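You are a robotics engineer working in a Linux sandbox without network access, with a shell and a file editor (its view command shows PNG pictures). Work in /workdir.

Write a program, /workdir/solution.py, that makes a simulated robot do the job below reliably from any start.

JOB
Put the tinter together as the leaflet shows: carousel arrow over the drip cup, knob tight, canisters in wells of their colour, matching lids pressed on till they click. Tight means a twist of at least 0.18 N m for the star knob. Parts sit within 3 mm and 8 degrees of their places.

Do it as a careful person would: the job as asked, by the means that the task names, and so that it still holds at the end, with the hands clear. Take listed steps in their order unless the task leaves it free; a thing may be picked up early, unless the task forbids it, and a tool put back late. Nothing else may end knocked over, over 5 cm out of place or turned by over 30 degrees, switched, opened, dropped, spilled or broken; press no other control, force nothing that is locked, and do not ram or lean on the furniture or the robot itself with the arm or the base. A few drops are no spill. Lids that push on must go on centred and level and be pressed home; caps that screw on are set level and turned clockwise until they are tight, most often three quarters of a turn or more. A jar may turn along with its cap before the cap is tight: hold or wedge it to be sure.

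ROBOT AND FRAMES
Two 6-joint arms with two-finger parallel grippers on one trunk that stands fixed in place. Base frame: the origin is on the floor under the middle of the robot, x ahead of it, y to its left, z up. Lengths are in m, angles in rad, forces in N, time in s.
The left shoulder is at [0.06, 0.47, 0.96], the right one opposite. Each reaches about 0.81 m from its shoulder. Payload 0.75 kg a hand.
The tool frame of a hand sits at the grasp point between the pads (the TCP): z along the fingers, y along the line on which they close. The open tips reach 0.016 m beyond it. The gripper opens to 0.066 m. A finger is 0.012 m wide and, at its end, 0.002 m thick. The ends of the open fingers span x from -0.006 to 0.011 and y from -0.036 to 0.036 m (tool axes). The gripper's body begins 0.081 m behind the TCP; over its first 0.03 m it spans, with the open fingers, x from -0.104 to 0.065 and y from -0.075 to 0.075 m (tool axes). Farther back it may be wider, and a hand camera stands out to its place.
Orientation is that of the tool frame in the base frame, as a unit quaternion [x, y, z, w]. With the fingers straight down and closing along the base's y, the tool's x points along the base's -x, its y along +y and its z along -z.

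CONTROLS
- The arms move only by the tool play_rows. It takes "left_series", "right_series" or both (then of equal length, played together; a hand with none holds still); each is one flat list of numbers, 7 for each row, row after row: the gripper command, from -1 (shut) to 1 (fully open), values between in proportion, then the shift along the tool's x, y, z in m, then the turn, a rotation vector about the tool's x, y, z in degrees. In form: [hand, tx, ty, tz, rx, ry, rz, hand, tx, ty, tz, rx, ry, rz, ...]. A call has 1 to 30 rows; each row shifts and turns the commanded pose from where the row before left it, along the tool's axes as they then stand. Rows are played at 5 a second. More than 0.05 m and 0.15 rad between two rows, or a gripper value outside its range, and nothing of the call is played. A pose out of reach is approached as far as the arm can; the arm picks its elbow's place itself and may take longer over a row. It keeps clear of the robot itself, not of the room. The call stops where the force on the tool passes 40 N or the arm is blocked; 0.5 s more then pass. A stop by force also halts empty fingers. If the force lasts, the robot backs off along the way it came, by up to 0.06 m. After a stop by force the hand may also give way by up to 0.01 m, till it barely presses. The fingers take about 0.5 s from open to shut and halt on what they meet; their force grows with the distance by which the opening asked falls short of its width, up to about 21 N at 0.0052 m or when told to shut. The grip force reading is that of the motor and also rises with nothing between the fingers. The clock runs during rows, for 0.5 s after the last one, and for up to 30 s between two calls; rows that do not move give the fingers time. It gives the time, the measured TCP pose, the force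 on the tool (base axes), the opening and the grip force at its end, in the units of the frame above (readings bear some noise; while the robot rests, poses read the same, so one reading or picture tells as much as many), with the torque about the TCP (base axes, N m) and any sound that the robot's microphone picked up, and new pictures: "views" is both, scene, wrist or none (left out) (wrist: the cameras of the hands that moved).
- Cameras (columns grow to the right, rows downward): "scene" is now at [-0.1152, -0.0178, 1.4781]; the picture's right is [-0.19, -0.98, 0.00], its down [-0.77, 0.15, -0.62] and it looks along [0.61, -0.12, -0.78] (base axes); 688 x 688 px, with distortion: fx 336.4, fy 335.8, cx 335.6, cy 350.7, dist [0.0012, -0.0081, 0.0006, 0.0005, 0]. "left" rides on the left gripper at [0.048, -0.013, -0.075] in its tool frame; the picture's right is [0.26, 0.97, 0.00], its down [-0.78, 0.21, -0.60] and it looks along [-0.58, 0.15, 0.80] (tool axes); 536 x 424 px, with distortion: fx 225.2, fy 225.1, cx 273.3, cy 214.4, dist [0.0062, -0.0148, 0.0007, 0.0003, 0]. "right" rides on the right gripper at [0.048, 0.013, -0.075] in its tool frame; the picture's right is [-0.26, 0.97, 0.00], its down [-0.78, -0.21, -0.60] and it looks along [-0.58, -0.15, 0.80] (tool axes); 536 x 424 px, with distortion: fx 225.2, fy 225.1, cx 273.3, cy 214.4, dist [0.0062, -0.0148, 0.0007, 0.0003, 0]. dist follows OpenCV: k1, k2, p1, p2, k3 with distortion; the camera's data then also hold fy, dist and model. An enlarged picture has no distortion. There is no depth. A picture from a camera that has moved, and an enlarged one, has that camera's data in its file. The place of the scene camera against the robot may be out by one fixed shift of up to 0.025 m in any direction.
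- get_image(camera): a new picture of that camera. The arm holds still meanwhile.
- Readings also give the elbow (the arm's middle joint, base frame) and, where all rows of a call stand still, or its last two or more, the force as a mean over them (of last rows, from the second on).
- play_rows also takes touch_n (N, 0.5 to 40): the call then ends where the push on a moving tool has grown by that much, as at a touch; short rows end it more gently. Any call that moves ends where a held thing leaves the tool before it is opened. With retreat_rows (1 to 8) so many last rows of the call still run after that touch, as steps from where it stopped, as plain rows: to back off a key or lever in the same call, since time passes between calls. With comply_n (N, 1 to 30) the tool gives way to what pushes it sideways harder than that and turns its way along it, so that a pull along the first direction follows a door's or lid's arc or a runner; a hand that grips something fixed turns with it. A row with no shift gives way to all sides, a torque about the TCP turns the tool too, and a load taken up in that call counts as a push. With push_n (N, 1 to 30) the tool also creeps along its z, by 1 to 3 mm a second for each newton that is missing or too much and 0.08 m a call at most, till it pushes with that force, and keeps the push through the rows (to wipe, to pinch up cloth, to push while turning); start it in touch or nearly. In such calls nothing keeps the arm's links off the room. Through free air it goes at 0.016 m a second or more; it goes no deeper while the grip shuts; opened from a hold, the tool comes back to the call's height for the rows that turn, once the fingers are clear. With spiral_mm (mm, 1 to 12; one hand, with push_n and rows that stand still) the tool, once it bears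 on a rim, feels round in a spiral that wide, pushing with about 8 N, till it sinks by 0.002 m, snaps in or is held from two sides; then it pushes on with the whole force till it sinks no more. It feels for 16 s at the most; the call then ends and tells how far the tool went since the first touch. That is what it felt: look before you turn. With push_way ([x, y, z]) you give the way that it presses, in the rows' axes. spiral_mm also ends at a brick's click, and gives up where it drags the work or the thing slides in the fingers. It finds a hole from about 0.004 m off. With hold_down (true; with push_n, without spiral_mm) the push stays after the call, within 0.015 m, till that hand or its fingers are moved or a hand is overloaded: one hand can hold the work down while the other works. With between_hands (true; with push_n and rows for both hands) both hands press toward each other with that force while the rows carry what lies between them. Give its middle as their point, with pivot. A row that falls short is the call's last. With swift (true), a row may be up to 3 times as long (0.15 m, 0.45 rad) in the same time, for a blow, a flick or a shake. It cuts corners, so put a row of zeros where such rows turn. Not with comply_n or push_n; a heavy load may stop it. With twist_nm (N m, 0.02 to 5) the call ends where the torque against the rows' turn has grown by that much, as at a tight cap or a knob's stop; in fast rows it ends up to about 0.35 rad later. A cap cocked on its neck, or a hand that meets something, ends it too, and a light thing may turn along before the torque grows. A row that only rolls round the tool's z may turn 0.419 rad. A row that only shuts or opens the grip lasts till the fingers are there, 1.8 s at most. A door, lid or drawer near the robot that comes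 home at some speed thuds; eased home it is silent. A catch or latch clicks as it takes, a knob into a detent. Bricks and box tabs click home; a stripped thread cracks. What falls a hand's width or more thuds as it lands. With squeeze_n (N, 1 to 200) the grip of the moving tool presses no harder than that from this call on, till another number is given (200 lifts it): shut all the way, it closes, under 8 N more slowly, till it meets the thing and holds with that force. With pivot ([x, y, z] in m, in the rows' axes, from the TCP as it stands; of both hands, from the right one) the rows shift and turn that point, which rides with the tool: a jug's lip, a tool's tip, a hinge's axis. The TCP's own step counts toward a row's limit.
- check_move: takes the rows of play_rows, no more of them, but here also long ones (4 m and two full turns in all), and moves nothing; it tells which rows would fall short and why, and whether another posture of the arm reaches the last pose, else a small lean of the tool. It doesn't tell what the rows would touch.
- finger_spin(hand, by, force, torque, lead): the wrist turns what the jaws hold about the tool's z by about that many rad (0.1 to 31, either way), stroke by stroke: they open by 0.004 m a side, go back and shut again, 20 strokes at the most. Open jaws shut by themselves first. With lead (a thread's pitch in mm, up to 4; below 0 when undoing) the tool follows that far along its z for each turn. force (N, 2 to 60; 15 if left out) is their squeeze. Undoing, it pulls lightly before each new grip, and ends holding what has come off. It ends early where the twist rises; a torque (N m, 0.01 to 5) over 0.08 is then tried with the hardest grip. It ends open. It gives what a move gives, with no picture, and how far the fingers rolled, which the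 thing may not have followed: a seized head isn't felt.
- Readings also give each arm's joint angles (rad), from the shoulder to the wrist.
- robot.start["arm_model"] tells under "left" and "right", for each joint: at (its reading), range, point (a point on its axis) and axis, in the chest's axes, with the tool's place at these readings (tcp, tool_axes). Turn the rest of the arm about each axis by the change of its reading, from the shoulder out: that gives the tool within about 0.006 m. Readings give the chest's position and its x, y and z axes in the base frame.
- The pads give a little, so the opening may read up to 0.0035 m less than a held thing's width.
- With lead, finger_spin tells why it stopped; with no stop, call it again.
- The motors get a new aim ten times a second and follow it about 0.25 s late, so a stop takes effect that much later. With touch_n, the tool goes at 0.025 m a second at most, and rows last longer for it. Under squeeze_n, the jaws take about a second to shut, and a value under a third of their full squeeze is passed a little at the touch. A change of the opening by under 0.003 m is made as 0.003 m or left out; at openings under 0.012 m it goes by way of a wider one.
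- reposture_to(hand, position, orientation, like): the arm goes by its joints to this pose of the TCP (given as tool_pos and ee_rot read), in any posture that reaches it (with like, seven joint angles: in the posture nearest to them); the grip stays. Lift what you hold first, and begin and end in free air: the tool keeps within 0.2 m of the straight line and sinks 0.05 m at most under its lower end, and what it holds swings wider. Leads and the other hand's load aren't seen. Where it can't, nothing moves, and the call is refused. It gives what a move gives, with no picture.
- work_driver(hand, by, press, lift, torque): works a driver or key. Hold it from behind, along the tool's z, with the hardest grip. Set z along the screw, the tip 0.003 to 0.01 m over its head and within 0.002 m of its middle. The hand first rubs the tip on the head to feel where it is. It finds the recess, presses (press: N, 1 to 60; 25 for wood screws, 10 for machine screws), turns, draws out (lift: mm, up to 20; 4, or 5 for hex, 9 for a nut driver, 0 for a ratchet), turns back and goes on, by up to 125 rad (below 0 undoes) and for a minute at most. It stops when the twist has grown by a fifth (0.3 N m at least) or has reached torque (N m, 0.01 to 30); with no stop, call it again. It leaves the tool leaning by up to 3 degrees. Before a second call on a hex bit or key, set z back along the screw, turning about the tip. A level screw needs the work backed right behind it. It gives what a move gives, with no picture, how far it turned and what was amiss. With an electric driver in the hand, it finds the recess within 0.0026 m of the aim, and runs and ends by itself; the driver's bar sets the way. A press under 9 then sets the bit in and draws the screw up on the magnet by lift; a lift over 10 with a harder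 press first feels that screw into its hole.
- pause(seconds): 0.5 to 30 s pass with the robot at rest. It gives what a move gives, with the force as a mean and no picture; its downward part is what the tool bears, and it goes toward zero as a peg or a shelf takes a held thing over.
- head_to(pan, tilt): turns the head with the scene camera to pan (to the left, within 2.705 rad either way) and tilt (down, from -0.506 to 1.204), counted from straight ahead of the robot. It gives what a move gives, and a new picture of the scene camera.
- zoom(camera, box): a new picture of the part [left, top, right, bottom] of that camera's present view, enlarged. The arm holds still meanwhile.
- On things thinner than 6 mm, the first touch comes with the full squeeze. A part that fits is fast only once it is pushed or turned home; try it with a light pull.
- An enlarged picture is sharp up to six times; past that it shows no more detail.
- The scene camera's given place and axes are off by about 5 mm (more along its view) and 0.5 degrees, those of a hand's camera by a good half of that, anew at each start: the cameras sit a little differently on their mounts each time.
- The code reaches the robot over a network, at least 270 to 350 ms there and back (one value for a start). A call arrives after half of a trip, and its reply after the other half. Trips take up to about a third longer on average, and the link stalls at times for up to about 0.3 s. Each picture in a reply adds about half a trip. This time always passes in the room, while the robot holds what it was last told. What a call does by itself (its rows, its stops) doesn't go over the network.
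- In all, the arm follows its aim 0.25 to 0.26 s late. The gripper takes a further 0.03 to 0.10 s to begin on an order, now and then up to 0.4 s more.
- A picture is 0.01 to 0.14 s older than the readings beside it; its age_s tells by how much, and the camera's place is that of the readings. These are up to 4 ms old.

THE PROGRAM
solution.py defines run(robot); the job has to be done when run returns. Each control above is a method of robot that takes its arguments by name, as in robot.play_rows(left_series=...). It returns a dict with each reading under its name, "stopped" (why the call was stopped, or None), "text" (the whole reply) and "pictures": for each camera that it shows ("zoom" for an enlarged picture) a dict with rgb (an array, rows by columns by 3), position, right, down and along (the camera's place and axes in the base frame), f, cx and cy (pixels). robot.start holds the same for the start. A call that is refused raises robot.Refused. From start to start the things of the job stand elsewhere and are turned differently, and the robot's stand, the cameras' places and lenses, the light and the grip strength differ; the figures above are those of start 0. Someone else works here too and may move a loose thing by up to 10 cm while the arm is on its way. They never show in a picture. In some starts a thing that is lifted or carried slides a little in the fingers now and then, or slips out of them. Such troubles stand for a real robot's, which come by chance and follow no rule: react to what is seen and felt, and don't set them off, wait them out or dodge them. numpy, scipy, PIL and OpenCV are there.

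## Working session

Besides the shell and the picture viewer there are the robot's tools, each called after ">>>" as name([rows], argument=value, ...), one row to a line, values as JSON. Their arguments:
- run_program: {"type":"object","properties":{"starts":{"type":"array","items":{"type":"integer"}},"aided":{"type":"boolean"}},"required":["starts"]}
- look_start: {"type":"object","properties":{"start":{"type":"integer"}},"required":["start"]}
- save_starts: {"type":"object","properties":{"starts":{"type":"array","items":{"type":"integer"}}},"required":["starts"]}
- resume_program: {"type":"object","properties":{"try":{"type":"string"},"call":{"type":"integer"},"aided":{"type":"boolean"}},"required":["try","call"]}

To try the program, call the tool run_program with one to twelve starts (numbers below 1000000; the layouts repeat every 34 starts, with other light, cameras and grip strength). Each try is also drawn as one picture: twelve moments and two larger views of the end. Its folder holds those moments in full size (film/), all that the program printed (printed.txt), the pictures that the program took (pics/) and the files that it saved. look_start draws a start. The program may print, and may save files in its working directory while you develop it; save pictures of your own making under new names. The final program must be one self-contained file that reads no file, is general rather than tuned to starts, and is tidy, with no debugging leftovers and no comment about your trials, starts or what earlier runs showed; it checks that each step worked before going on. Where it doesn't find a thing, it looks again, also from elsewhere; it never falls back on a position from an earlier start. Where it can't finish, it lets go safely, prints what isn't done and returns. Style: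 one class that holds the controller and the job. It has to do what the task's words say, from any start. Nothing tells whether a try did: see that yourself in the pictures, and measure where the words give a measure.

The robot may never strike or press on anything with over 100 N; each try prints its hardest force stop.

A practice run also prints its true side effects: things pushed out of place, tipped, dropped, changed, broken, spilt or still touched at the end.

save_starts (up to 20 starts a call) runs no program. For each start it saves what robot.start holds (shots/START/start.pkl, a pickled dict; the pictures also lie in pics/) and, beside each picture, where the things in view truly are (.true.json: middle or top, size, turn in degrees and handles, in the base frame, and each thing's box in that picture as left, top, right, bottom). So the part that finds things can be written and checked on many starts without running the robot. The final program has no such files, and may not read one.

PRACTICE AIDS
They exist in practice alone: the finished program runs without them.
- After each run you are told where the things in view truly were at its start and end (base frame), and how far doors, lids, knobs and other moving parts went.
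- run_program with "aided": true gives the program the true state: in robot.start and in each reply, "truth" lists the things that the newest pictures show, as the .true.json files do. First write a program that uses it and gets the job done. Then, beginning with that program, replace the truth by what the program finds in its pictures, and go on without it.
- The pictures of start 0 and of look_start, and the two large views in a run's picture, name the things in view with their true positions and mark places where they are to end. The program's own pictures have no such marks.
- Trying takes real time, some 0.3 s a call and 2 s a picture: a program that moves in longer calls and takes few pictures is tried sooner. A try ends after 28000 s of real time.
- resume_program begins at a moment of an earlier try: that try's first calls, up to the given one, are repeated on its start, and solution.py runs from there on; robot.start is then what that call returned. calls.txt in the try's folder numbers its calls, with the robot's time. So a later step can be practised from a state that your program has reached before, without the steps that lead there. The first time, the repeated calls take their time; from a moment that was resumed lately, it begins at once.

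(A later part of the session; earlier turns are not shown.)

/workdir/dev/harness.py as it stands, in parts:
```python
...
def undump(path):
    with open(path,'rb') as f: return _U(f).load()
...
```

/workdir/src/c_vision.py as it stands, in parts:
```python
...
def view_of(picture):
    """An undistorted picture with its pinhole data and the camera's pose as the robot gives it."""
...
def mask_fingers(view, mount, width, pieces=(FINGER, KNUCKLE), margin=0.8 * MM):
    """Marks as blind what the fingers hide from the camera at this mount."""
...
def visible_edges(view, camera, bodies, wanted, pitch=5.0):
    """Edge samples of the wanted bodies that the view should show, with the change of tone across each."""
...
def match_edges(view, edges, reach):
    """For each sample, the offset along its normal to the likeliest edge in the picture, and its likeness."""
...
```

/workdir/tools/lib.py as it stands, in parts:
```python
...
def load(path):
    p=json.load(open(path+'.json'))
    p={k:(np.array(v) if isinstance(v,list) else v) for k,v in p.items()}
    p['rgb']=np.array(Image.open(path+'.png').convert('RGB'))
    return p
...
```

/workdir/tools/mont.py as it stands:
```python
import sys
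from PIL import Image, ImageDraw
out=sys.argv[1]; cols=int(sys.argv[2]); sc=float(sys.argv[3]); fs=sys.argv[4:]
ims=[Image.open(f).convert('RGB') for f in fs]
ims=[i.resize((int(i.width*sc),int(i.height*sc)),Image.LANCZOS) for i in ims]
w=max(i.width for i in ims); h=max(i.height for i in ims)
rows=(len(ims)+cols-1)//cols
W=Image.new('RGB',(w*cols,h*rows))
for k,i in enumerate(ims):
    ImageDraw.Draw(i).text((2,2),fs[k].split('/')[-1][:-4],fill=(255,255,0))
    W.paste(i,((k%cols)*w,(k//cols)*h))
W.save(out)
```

```bash
cd /workdir && cat dev/harness.py dev/plan_test.py tools/lib.py; cat dev/cfg.json; ls runs
```

```text
exec(open('/workdir/tools/lib.py').read())
import io, traceback, copyreg
class _P(pickle.Pickler):
    def persistent_id(self,o):
        for n,s in SHAPES.items():
            if o is s: return n
        return 'Record' if o is Record else None
class _U(pickle.Unpickler):
    def persistent_load(self,p): return Record if p=='Record' else SHAPES[p]
def dump(o,path):
    with open(path,'wb') as f: _P(f).dump(o)
def undump(path):
    with open(path,'rb') as f: return _U(f).load()
class Proxy:
    def __init__(s,r): s.r=r; s.start=r.start; s.Refused=r.Refused; s.n=0; s.last=r.start; s.log=[]
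    def __getattr__(s,k):
        f=getattr(s.r,k)
        def g(**a):
            s.n+=1; r=f(**a)
            if 'time_s' in r: s.last=r
            s.log.append((s.n,k,a,{x:y for x,y in r.items() if x!='pictures'})); return r
        return g
def fmt(x):
    if isinstance(x,np.ndarray): return '['+' '.join('%.1f'%v if abs(v)>=1 or True else '%.2f'%v for v in x.ravel())+']'
    if isinstance(x,(float,np.floating)): return '%.2f'%x
    return str(x)
class Dev(Assembler):
    nlook=0; traces=None; pictures=True
    def say(s,*a): print('%d t%.0f'%(s.robot.n,s.robot.last['time_s']),*map(fmt,a),flush=True)
    def trace(s,tag,arm,q,way,free,goal):
        s.traces=(s.traces or [])+[(s.robot.n,arm.name,q,arm.joints,way,free,arm.bias,arm.held and arm.held.kind,step_between(goal,arm.tool))]
    def shown(s,tag,view,cam):
        save([overlay(view,cam,s.things,1)],'%s_%d.jpg'%(tag,s.robot.n),1)
    def looked(s,arm,views,before,cam,slid):
        low=[(t.name,int(t.seen),round(float(t.support),2)) for t in s.things if t.seen>=20 and t.support<.45 and t.kind!='leaflet' and t is not arm.held]
        h=arm.held
        s.say('    look',step_between(before,cam)*1e3,*(('held',int(h.seen),h.support,slid*1e3) if h else ()),low or '')
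        if s.pictures: save([overlay(v,cam,s.things,2 if k==0 else 1) for k,v in enumerate(views)],'look_%d.jpg'%s.robot.n,len(views))
    def checkpoint(s,step):
        st={k:v for k,v in vars(s).items() if k not in('robot','traces')}
        dump((step,st,{k:v for k,v in s.robot.start.items()}),'state_%d.pkl'%s.robot.n); s.say('== checkpoint',step)
def begin(robot):
    P=Proxy(robot); cfg=json.load(open('/workdir/dev/cfg.json'))
    if robot.start['time_s']>0:
        step,st,start=undump('/workdir/runs/%s/state_%d.pkl'%(cfg['try'],cfg['call']))
        job=Dev.__new__(Dev); vars(job).update(st); job.robot=P; P.n=cfg['call']; P.start=start
    else:
        job=Dev(P); step=None
    return job,step,cfg
def finish(job):
    pickle.dump((job.robot.log,job.traces),open('log.pkl','wb'))
def run_steps(robot):
    job,step,cfg=begin(robot)
    try:
        if step is None: job.prepare(); step=0
        for k,(name,host) in enumerate(job.steps()):
            if step<=k<cfg['until'] and k not in cfg.get('skip',[]):
                job.checkpoint(k); job.fit_part(name,job.named(host)[0])
        job.checkpoint(cfg['until'])
    except Exception: traceback.print_exc(file=__import__('sys').stdout)
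    finish(job)
exec(open('/workdir/tools/lib.py').read())
import sys
M=pickle.load(open('dev/maps.pkl','rb')); st=pickle.load(open('shots/0/start.pkl','rb'))
arms=[Record(name=h,link=linkage(st['arm_model'][h],np.array(st['chest position'])),error=np.zeros(18)) for h in ('left','right')]
print(len(FINGER_SKIN),len(HAND_SKIN),arms[0].link)
for run in list(M)[int(sys.argv[1]):int(sys.argv[2])]:
    B=[body(*b) for b in M[run]]; g=lambda n:[b for b in B if b.name==n]
    base=g('base')[0].pose; car=base@pose([0,0,.07]); print(run,base[:2,3])
    P=np.array([b.pose[:3,3] for b in g('plunger')]); d=np.linalg.svd(P-P.mean(0))[2][0]
    B.append(body('rack',upright([*P.mean(0)[:2],TABLE_Z],np.arctan2(d[1],d[0])+np.pi/2)))
    can={c:car@upright([.06*np.cos(a),.06*np.sin(a),.0064],a) for c,a in WELL_ANGLES.items()}
    steps=[('cup',base@pose([-.09,0,.006])),('carousel',car),('spacer',car@pose([0,0,.034])),('knob',car@pose([0,0,.043]))]
    steps+=[(c+' canister',can[c]) for c in can]+[('stirrer',can[c]@pose([0,0,.004])) for c in can]+[(c+' lid',can[c]@pose([0,0,.0678])) for c in can]+[('plunger',can[c]@pose([.036,0,.003])) for c in can]
    done=[]
    for name,seat in steps:
        kind=name.split()[-1]; t=time.time(); best=[]
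        for arm in arms:
            puts=grasps_at(arm,kind,seat,HANDLING[kind].mouth+HOVER,B+[body(name,seat)])
            for part in g(name):
                if any(part is d for d in done): continue
                takes=grasps_at(arm,kind,part.pose,.045,B)
                best.append((*best_pair(kind,takes,puts),arm.name,part,len(takes),puts[:,0].min(initial=99)))
        c,a,b,h,part,_,_=min(best,key=lambda x:x[0])
        print('  %-16s %5.1f %-5s'%(name,c,h),None if a is None else ((a[1:3]/DEG).round(),round(b[2]/DEG),a[0].round(1),b[0].round(1)),'put min',[round(float(x[-1]),1) for x in (best[0],best[-1])],'%.1fs'%(time.time()-t))
        if a is None: part=[p for p in g(name) if not any(p is d for d in done)][0]
        part.pose=seat; done.append(part)
import glob, json, pickle, os, time
from PIL import Image
_src=''.join(open(_f).read() for _f in sorted(glob.glob('/workdir/src/[a-y]_*.py')))
import linecache; linecache.cache['all.py']=(len(_src),None,_src.splitlines(True),'all.py')
exec(compile(_src,'all.py','exec'), globals())
np.set_printoptions(precision=4,suppress=True,linewidth=200)
def load(path):
    p=json.load(open(path+'.json'))
    p={k:(np.array(v) if isinstance(v,list) else v) for k,v in p.items()}
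    p['rgb']=np.array(Image.open(path+'.png').convert('RGB'))
    return p
def overlay(view,camera,bodies,sc=2,reach=2):
    im=cv2.resize(np.clip(view.rgb,0,255).astype(np.uint8),None,fx=sc,fy=sc,interpolation=cv2.INTER_CUBIC)
    cs,_=cv2.findContours(cv2.resize(view.blind,None,fx=sc,fy=sc,interpolation=cv2.INTER_NEAREST),cv2.RETR_LIST,cv2.CHAIN_APPROX_SIMPLE)
    cv2.drawContours(im,cs,-1,(90,90,160),1)
    e=visible_edges(view,camera,bodies,range(len(bodies)))
    if len(e.owner):
        g,l=match_edges(view,e,reach)
        for p,gg,ll in zip(e.pixels,g,l):
            c=(0,255,0) if (abs(gg)<1 and ll>0.25) else ((255,0,255) if ll<=0.25 else (0,255,255))
            cv2.circle(im,tuple((((p+0.5)*sc-0.5)*16).astype(int)),14,c,-1,cv2.LINE_AA,4)
    return im
def save(ims,path,cols=2):
    h=max(i.shape[0] for i in ims); w=max(i.shape[1] for i in ims)
    W=np.zeros((h*((len(ims)+cols-1)//cols),w*cols,3),np.uint8)
    for k,i in enumerate(ims): W[k//cols*h:k//cols*h+i.shape[0],k%cols*w:k%cols*w+i.shape[1]]=i
    Image.fromarray(W).save(path)
def truth_bodies(things):
    out=[]
    for t in things:
        n=t['name']; c=np.array(t['centre']); yaw=t['yaw']*DEG; z=t['foot_top_z'][0]
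        name={'drip cup':'cup','tinter carousel':'carousel','brass spacer':'spacer','tint stirrer':'stirrer','pump plunger':'plunger','star knob':'knob'}.get(n) or n.replace(' tint','').replace(' canister lid',' lid')
        if name.endswith('canister'): c=c-0.0115*np.array([np.cos(yaw),np.sin(yaw),0])
        if name=='carousel': yaw+=np.pi/2
        out.append(body(name,upright([c[0],c[1],z],yaw)))
    return out
{"until":3}
003_start0
004_start0
005_start14
005_start6
006_start40
006_start6
007_start1
007_start2
008_start102
008_start103
008_start104
009_start105
009_start106
009_start107
009_start109
009_start110
009_start111
009_start112
009_start113
010_start105
011_start105
012_start105
012_start139
```

View /workdir/start0/pics/000_scene.png

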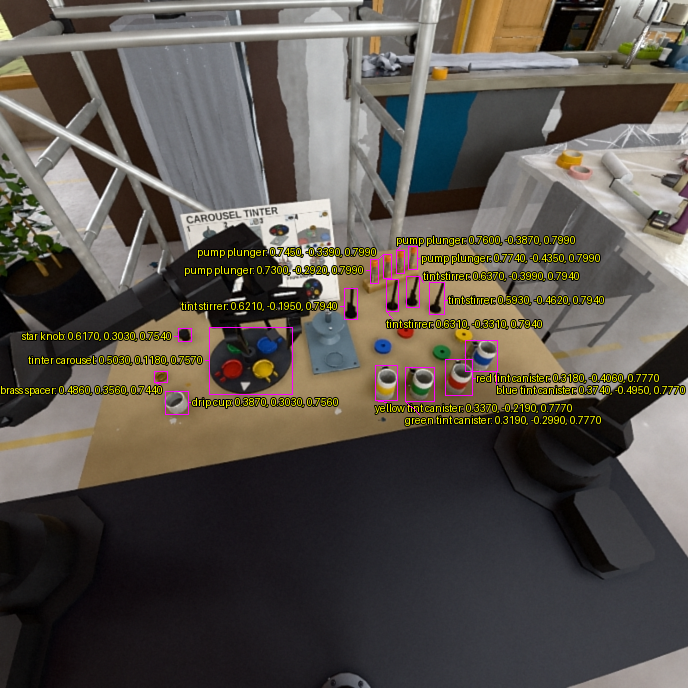

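```bash
cd /workdir && cat runs/011_start105/printed.txt | cut -c1-220; ls runs/011_start105 | head -50; ls *.png *.jpg 2>/dev/null | head -50
```

```text
0 t0   travel 0 0
1 t3   travel 0 0
6 t5 mount left [6.1 -0.3 -1.9 -1.3 0.4 -1.3] 0.65
7 t5     look [13.8 5.9 -0.8 25.2 -12.5 -25.8] 
8 t5 mount right [-0.8 1.1 0.2 1.5 -0.8 0.4] 0.54
9 t5     look [19.7 -5.3 10.4 61.4 -60.6 -17.8] [('spacer', 23, 0.35)]
9 t5 == checkpoint 0
9 t5 cup left lean/heading [20.0 10.0] 340.00 cost 1.17 1.69 final
9 t5   travel 0 0
12 t25     look [4.1 5.7 3.8 10.6 14.0 7.5] 
14 t28     look [-0.1 0.2 -0.2 -0.5 0.2 0.9] 
16 t32   width 44.5 miss [1.8 -0.3 -0.0 -2.8 -7.8 4.8]
17 t32     look [0.0 -0.0 0.0 -0.0 -0.1 0.0] held 119 0.96 [0.4 0.4 -0.0 -0.1 -0.7 -0.0] 
19 t35     look [0.2 -0.0 0.2 0.6 -0.7 -0.3] held 119 0.90 [-0.0 -0.0 0.0 0.6 -1.3 -0.0] 
19 t35   travel 0.04 0.04
23 t41     look [-0.0 0.3 -2.2 -2.4 3.3 0.0] held 116 0.96 [-0.1 -0.0 0.0 2.0 -1.6 0.1] [('base', 66, 0.23)]
25 t43     look [-0.3 -0.2 0.2 0.3 -0.3 0.3] held 118 0.98 [0.0 0.0 0.0 0.8 -0.8 0.0] [('base', 67, 0.21), ('yellow canister', 62, 0.44)]
25 t43   above [0.6 -0.1 16.3 -0.6 -3.3 4.8]
26 t46   down [-0.3 -0.3 1.5 3.2 -0.3 -3.3]
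27 t46     look [0.2 -0.0 0.0 -0.3 -0.0 -0.0] held 113 1.00 [0.0 -0.0 -0.1 0.4 -1.6 0.1] [('base', 63, 0.27), ('yellow canister', 47, 0.43)]
27 t46   seen [0.0 -0.5 1.4 3.4 -1.8 -3.0]
30 t50     look [0.1 -0.2 -0.7 -0.5 0.9 -0.3] [('base', 100, 0.19)]
30 t50   left [0.2 -1.0 -1.7 -2.9 -2.2 8.4]
30 t50 == checkpoint 1
30 t50 carousel left lean/heading [30.0 300.0] 300.00 cost 1.01 1.53 final
30 t50   travel 0.04 0.04
35 t59     look [0.3 -0.3 0.9 0.4 -3.7 -0.8] 
37 t61     look [0.2 0.5 0.2 -0.4 0.3 -0.7] 
39 t66   width 35.8 miss [0.1 -0.6 -1.2 -3.1 1.8 -5.0]
40 t66     look [0.0 0.0 0.0 0.0 0.0 0.0] held 484 0.69 [0.2 -0.5 -0.0 -0.2 0.4 -2.5] 
41 t68 STOP stopped in row 5 (left hand): the held thing left the tool; the commanded pose is now the measured one
42 t68     look [-0.0 -0.1 0.0 -0.3 0.4 0.9] held 408 0.02 [-0.3 0.4 -0.2 -1.8 -0.6 16.6] 
42 t68   travel 0.08 0.04
46 t76     look [0.2 0.3 -0.1 -0.8 -0.2 -0.4] held 408 0.02 [0.4 -0.8 -0.2 3.2 2.4 14.7] 
48 t78     look [-0.1 -0.1 0.0 -0.5 -0.1 -0.2] held 405 0.02 [0.0 0.2 -0.1 5.3 2.3 41.8] 
48 t78   above [0.8 -2.1 68.9 -3.1 -9.0 37.0]
49 t84   down [8.1 -10.3 32.9 -53.1 -40.7 4.6]
50 t84     look [-0.4 -0.2 -0.2 -2.0 -1.6 -0.9] held 409 0.01 [-0.2 0.6 -0.4 9.1 1.7 -15.0] 
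50 t84   seen [7.8 -10.1 32.3 -46.3 -40.2 -11.4]
52 t92   down [9.6 -9.0 32.6 -52.5 -45.2 9.2]
53 t92     look [-0.1 -0.1 0.0 0.4 -0.2 0.1] held 407 0.01 [-0.2 0.2 0.1 -1.8 0.6 9.0] 
53 t92   seen [9.3 -8.8 32.7 -53.7 -45.0 18.4]
55 t99   down [9.5 -8.7 32.7 -52.4 -47.0 9.8]
56 t99     look [-0.1 -0.1 -0.1 -0.1 -0.6 -0.2] held 408 0.02 [-0.1 0.3 0.6 -5.5 -2.7 8.8] 
56 t99   seen [9.4 -8.5 33.2 -57.9 -50.5 18.4]
58 t107   down [7.2 -9.4 32.8 -49.0 -40.8 7.3]
59 t107     look [-0.1 -0.1 0.1 -0.0 -0.3 0.4] held 413 0.01 [0.2 -0.4 -0.1 3.6 -0.3 -17.6] 
59 t107   seen [7.4 -9.9 32.9 -45.8 -40.9 -10.0]
61 t115   down [8.3 -9.7 32.8 -49.5 -42.9 8.4]
62 t115     look [-0.2 -0.0 0.1 -0.0 -0.1 -0.1] held 409 0.01 [0.0 -0.2 -0.2 0.5 -1.3 -22.2] 
62 t115   seen [8.1 -9.9 32.7 -49.6 -43.7 -14.0]
66 t121     look [0.5 -0.5 0.3 1.8 1.5 -1.5] [('carousel', 412, 0.01)]
66 t121   left [9.9 -10.4 44.7 -50.2 -49.4 -6.7]
66 t121 == checkpoint 2
66 t121 spacer left lean/heading [40.0 30.0] 340.00 cost 1.71 2.01 final
66 t121   travel 0.04 0.04
71 t131     look [-0.2 0.9 0.7 -0.3 0.8 -0.0] 
73 t132     look [-0.0 -0.2 0.2 0.6 -0.5 -0.1] 
75 t136   width 28.6 miss [2.0 -1.1 1.2 7.2 -0.9 -4.3]
76 t136     look [-0.1 0.0 0.2 0.2 -0.4 0.1] held 62 0.44 [0.1 -0.2 0.0 0.6 -0.4 0.0] 
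78 t139     look [0.0 -0.1 -0.0 -0.2 -0.1 -0.1] held 57 0.58 [0.0 0.1 -0.0 1.5 -0.9 -0.0] 
78 t139   travel 0.04 0.04
82 t145     look [0.1 0.6 -1.5 -3.3 2.2 3.5] held 58 0.10 [1.4 -0.5 0.3 -0.7 -2.0 0.1] [('carousel', 295, 0.02)]
84 t147     look [-0.7 -0.1 -0.5 1.0 0.9 -1.9] held 58 0.14 [0.1 -0.0 0.0 -0.1 -0.2 0.0] [('carousel', 308, 0.02)]
84 t147   above [-0.4 -1.4 31.9 1.1 -2.4 -0.5]
85 t151   down [1.3 0.3 -4.5 3.1 2.7 1.7]
86 t151     look [0.0 -0.2 0.3 0.3 -0.3 0.9] held 46 0.09 [-0.2 0.0 -0.0 0.0 0.1 -0.0] [('carousel', 402, 0.02)]
86 t151   seen [1.0 0.1 -4.2 3.4 2.4 3.9]
89 t155     look [-0.3 -0.1 0.4 -1.5 -1.1 -0.4] [('carousel', 355, 0.02), ('spacer', 46, 0.0)]
89 t155   left [0.9 0.5 -6.5 3.4 2.4 4.6]
89 t155 == checkpoint 3
calls.txt
film
film.png
log.pkl
look_12.jpg
look_14.jpg
look_17.jpg
look_19.jpg
look_23.jpg
look_25.jpg
look_27.jpg
look_30.jpg
look_35.jpg
look_37.jpg
look_40.jpg
look_42.jpg
look_46.jpg
look_48.jpg
look_50.jpg
look_53.jpg
look_56.jpg
look_59.jpg
look_62.jpg
look_66.jpg
look_7.jpg
look_71.jpg
look_73.jpg
look_76.jpg
look_78.jpg
look_82.jpg
look_84.jpg
look_86.jpg
look_89.jpg
look_9.jpg
pics
printed.txt
solution.py
state_30.pkl
state_66.pkl
state_89.pkl
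state_9.pkl
survey_5.jpg
```

```bash
cd /workdir && python tools/mont.py /tmp/m.jpg 2 0.7 runs/011_start105/look_25.jpg runs/011_start105/look_30.jpg runs/011_start105/look_40.jpg runs/011_start105/look_42.jpg; cat runs/011_start105/calls.txt | sed -n 30,45p | cut -c1-300
```

```text
30 49.9 s get_image
31 52.2 s reposture_to
32 56.5 s reposture_to
33 57.7 s reposture_to
34 59.1 s play_rows
35 59.5 s get_image
36 61.3 s play_rows
37 61.7 s get_image
38 64.1 s play_rows
39 65.6 s play_rows
40 66.0 s get_image
41 68.1 s play_rows
42 68.5 s get_image
43 72.1 s reposture_to
44 74.2 s reposture_to
45 75.5 s reposture_to
```

View /tmp/m.jpg

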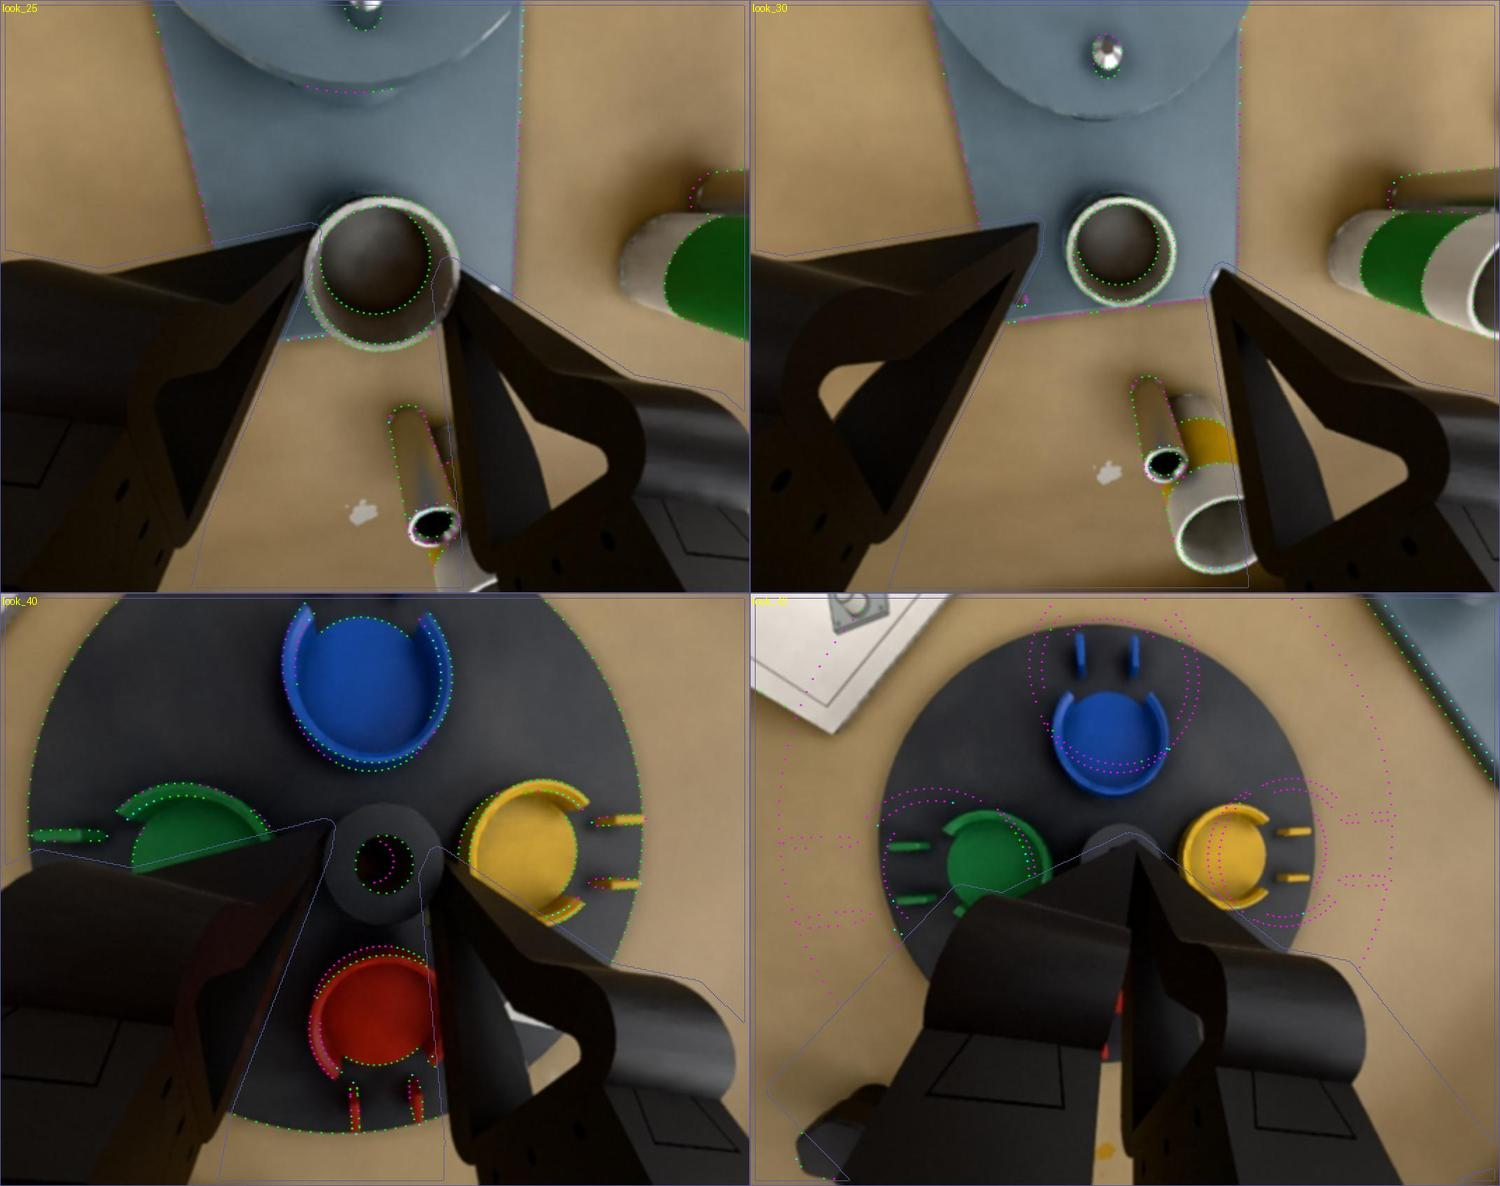

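```bash
cd /workdir && ls runs/011_start105/pics | head -30 | tr '\n' ' '; cat > /tmp/t.py <<'E'
exec(open('/workdir/dev/harness.py').read())
step,st,start=undump('runs/011_start105/state_30.pkl')
arm=st['arms'][0]; things=st['things']
f=sorted(glob.glob('runs/011_start105/pics/*left.png'))
print(f[:12])
p=load([x for x in f if '030' in x or '011' in x][-1][:-4]) if 0 else None
E
python /tmp/t.py
```

```text
000_left.json 000_left.png 000_right.json 000_right.png 000_scene.json 000_scene.png 004_zoom.json 004_zoom.png 005_zoom.json 005_zoom.png 006_zoom.json 006_zoom.png 007_left.json 007_left.png 009_left.json 009_left.png 010_right.json 010_right.png 011_right.json 011_right.png 015_left.json 015_left.png 017_left.json 017_left.png 021_left.json 021_left.png 023_left.json 023_left.png 028_left.json 028_left.png ['runs/011_start105/pics/000_left.png', 'runs/011_start105/pics/007_left.png', 'runs/011_start105/pics/009_left.png', 'runs/011_start105/pics/015_left.png', 'runs/011_start105/pics/017_left.png', 'runs/011_start105/pics/021_left.png', 'runs/011_start105/pics/023_left.png', 'runs/011_start105/pics/028_left.png', 'runs/011_start105/pics/031_left.png', 'runs/011_start105/pics/033_left.png', 'runs/011_start105/pics/037_left.png', 'runs/011_start105/pics/043_left.png']
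```

```bash
cd /workdir && cat > /tmp/t.py <<'E'
exec(open('/workdir/dev/harness.py').read())
step,st,start=undump('runs/011_start105/state_30.pkl')
arm=st['arms'][0]; things=st['things']
v=view_of(load('runs/011_start105/pics/037_left')); mask_fingers(v,arm.mount,arm.width)
cam=arm.tool@arm.mount
e=visible_edges(v,cam,things,[1]); print(things[1].name)
g,l=match_edges(v,e,2)
for k in range(0,len(g),9):
    pr=np.array([cv2.getRectSubPix(v.rgb,(1,1),tuple(map(float,e.pixels[k]+o*e.normals[k])))[0,0] for o in range(-4,5,1)])
    print(e.pixels[k].round(),(e.local[k]*1e3).round(),e.change[k].round(2),g[k].round(1),l[k].round(2),' '.join('%d,%d,%d'%tuple(x) for x in pr))
E
python /tmp/t.py
```

```text
base
[353.  12.] [-25. -38.  70.] [ 0.41  0.14 -0.2 ] -1.1 0.84 112,129,138 116,128,134 126,129,126 144,136,119 160,141,112 167,142,106 169,142,103 170,143,102 171,143,103
[249.  26.] [-30.   2.  77.] [-0.5  -0.36 -0.29] -0.0 0.23 96,97,98 96,100,102 92,98,102 88,96,102 82,93,100 76,90,99 73,90,99 74,91,101 76,93,103
[259.  26.] [-30.  -2.  77.] [-0.5  -0.36 -0.29] -2.5 0.0 76,77,79 70,78,83 68,80,87 69,84,92 75,90,100 80,97,107 83,100,110 84,101,112 85,103,113
[348. 174.] [-96. -65.   6.] [ 0.41  0.14 -0.2 ] 0.1 0.6 128,143,153 125,139,147 119,129,132 118,120,114 126,119,102 136,122,97 142,124,93 145,125,92 146,126,92
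[349. 112.] [-54. -65.   6.] [ 0.41  0.14 -0.2 ] -1.4 0.6 115,132,142 118,132,140 124,133,136 131,132,125 136,127,109 140,124,97 144,124,92 147,126,92 149,127,93
[350.  39.] [-11. -65.   6.] [ 0.41  0.14 -0.2 ] -2.5 0.0 106,121,131 115,127,134 127,133,132 134,131,119 139,126,103 144,125,94 149,128,91 152,130,92 156,132,93
[142.  71.] [-20.  65.   6.] [ 0.41  0.14 -0.2 ] -0.3 0.65 91,107,115 94,107,112 97,104,104 103,101,92 110,99,80 118,100,71 124,103,69 130,107,71 136,113,76
[160. 144.] [-63.  65.   6.] [ 0.41  0.14 -0.2 ] -1.3 0.44 88,101,108 90,101,106 94,100,99 98,96,87 100,89,70 103,86,57 107,87,52 111,90,54 115,93,56
[210. 227.] [-125.   43.    6.] [ 0.41  0.14 -0.2 ] 0.4 0.51 82,96,104 93,105,112 109,117,117 112,112,102 113,104,84 119,103,75 124,105,73 128,108,75 132,110,77
[248. 223.] [-125.   14.    6.] [ 0.41  0.14 -0.2 ] -0.2 0.71 77,91,98 88,100,106 100,107,108 107,107,98 115,106,87 122,107,80 127,110,79 130,112,80 134,114,82
[285. 218.] [-125.  -14.    6.] [ 0.41  0.14 -0.2 ] -0.5 0.75 93,100,104 92,101,105 101,106,105 106,104,93 116,105,84 124,108,79 127,110,77 130,111,78 132,112,79
[320. 214.] [-125.  -43.    6.] [ 0.41  0.14 -0.2 ] 1.1 0.32 119,134,142 125,138,145 132,141,142 128,129,122 124,116,98 126,112,87 131,113,85 135,116,85 138,119,87
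```

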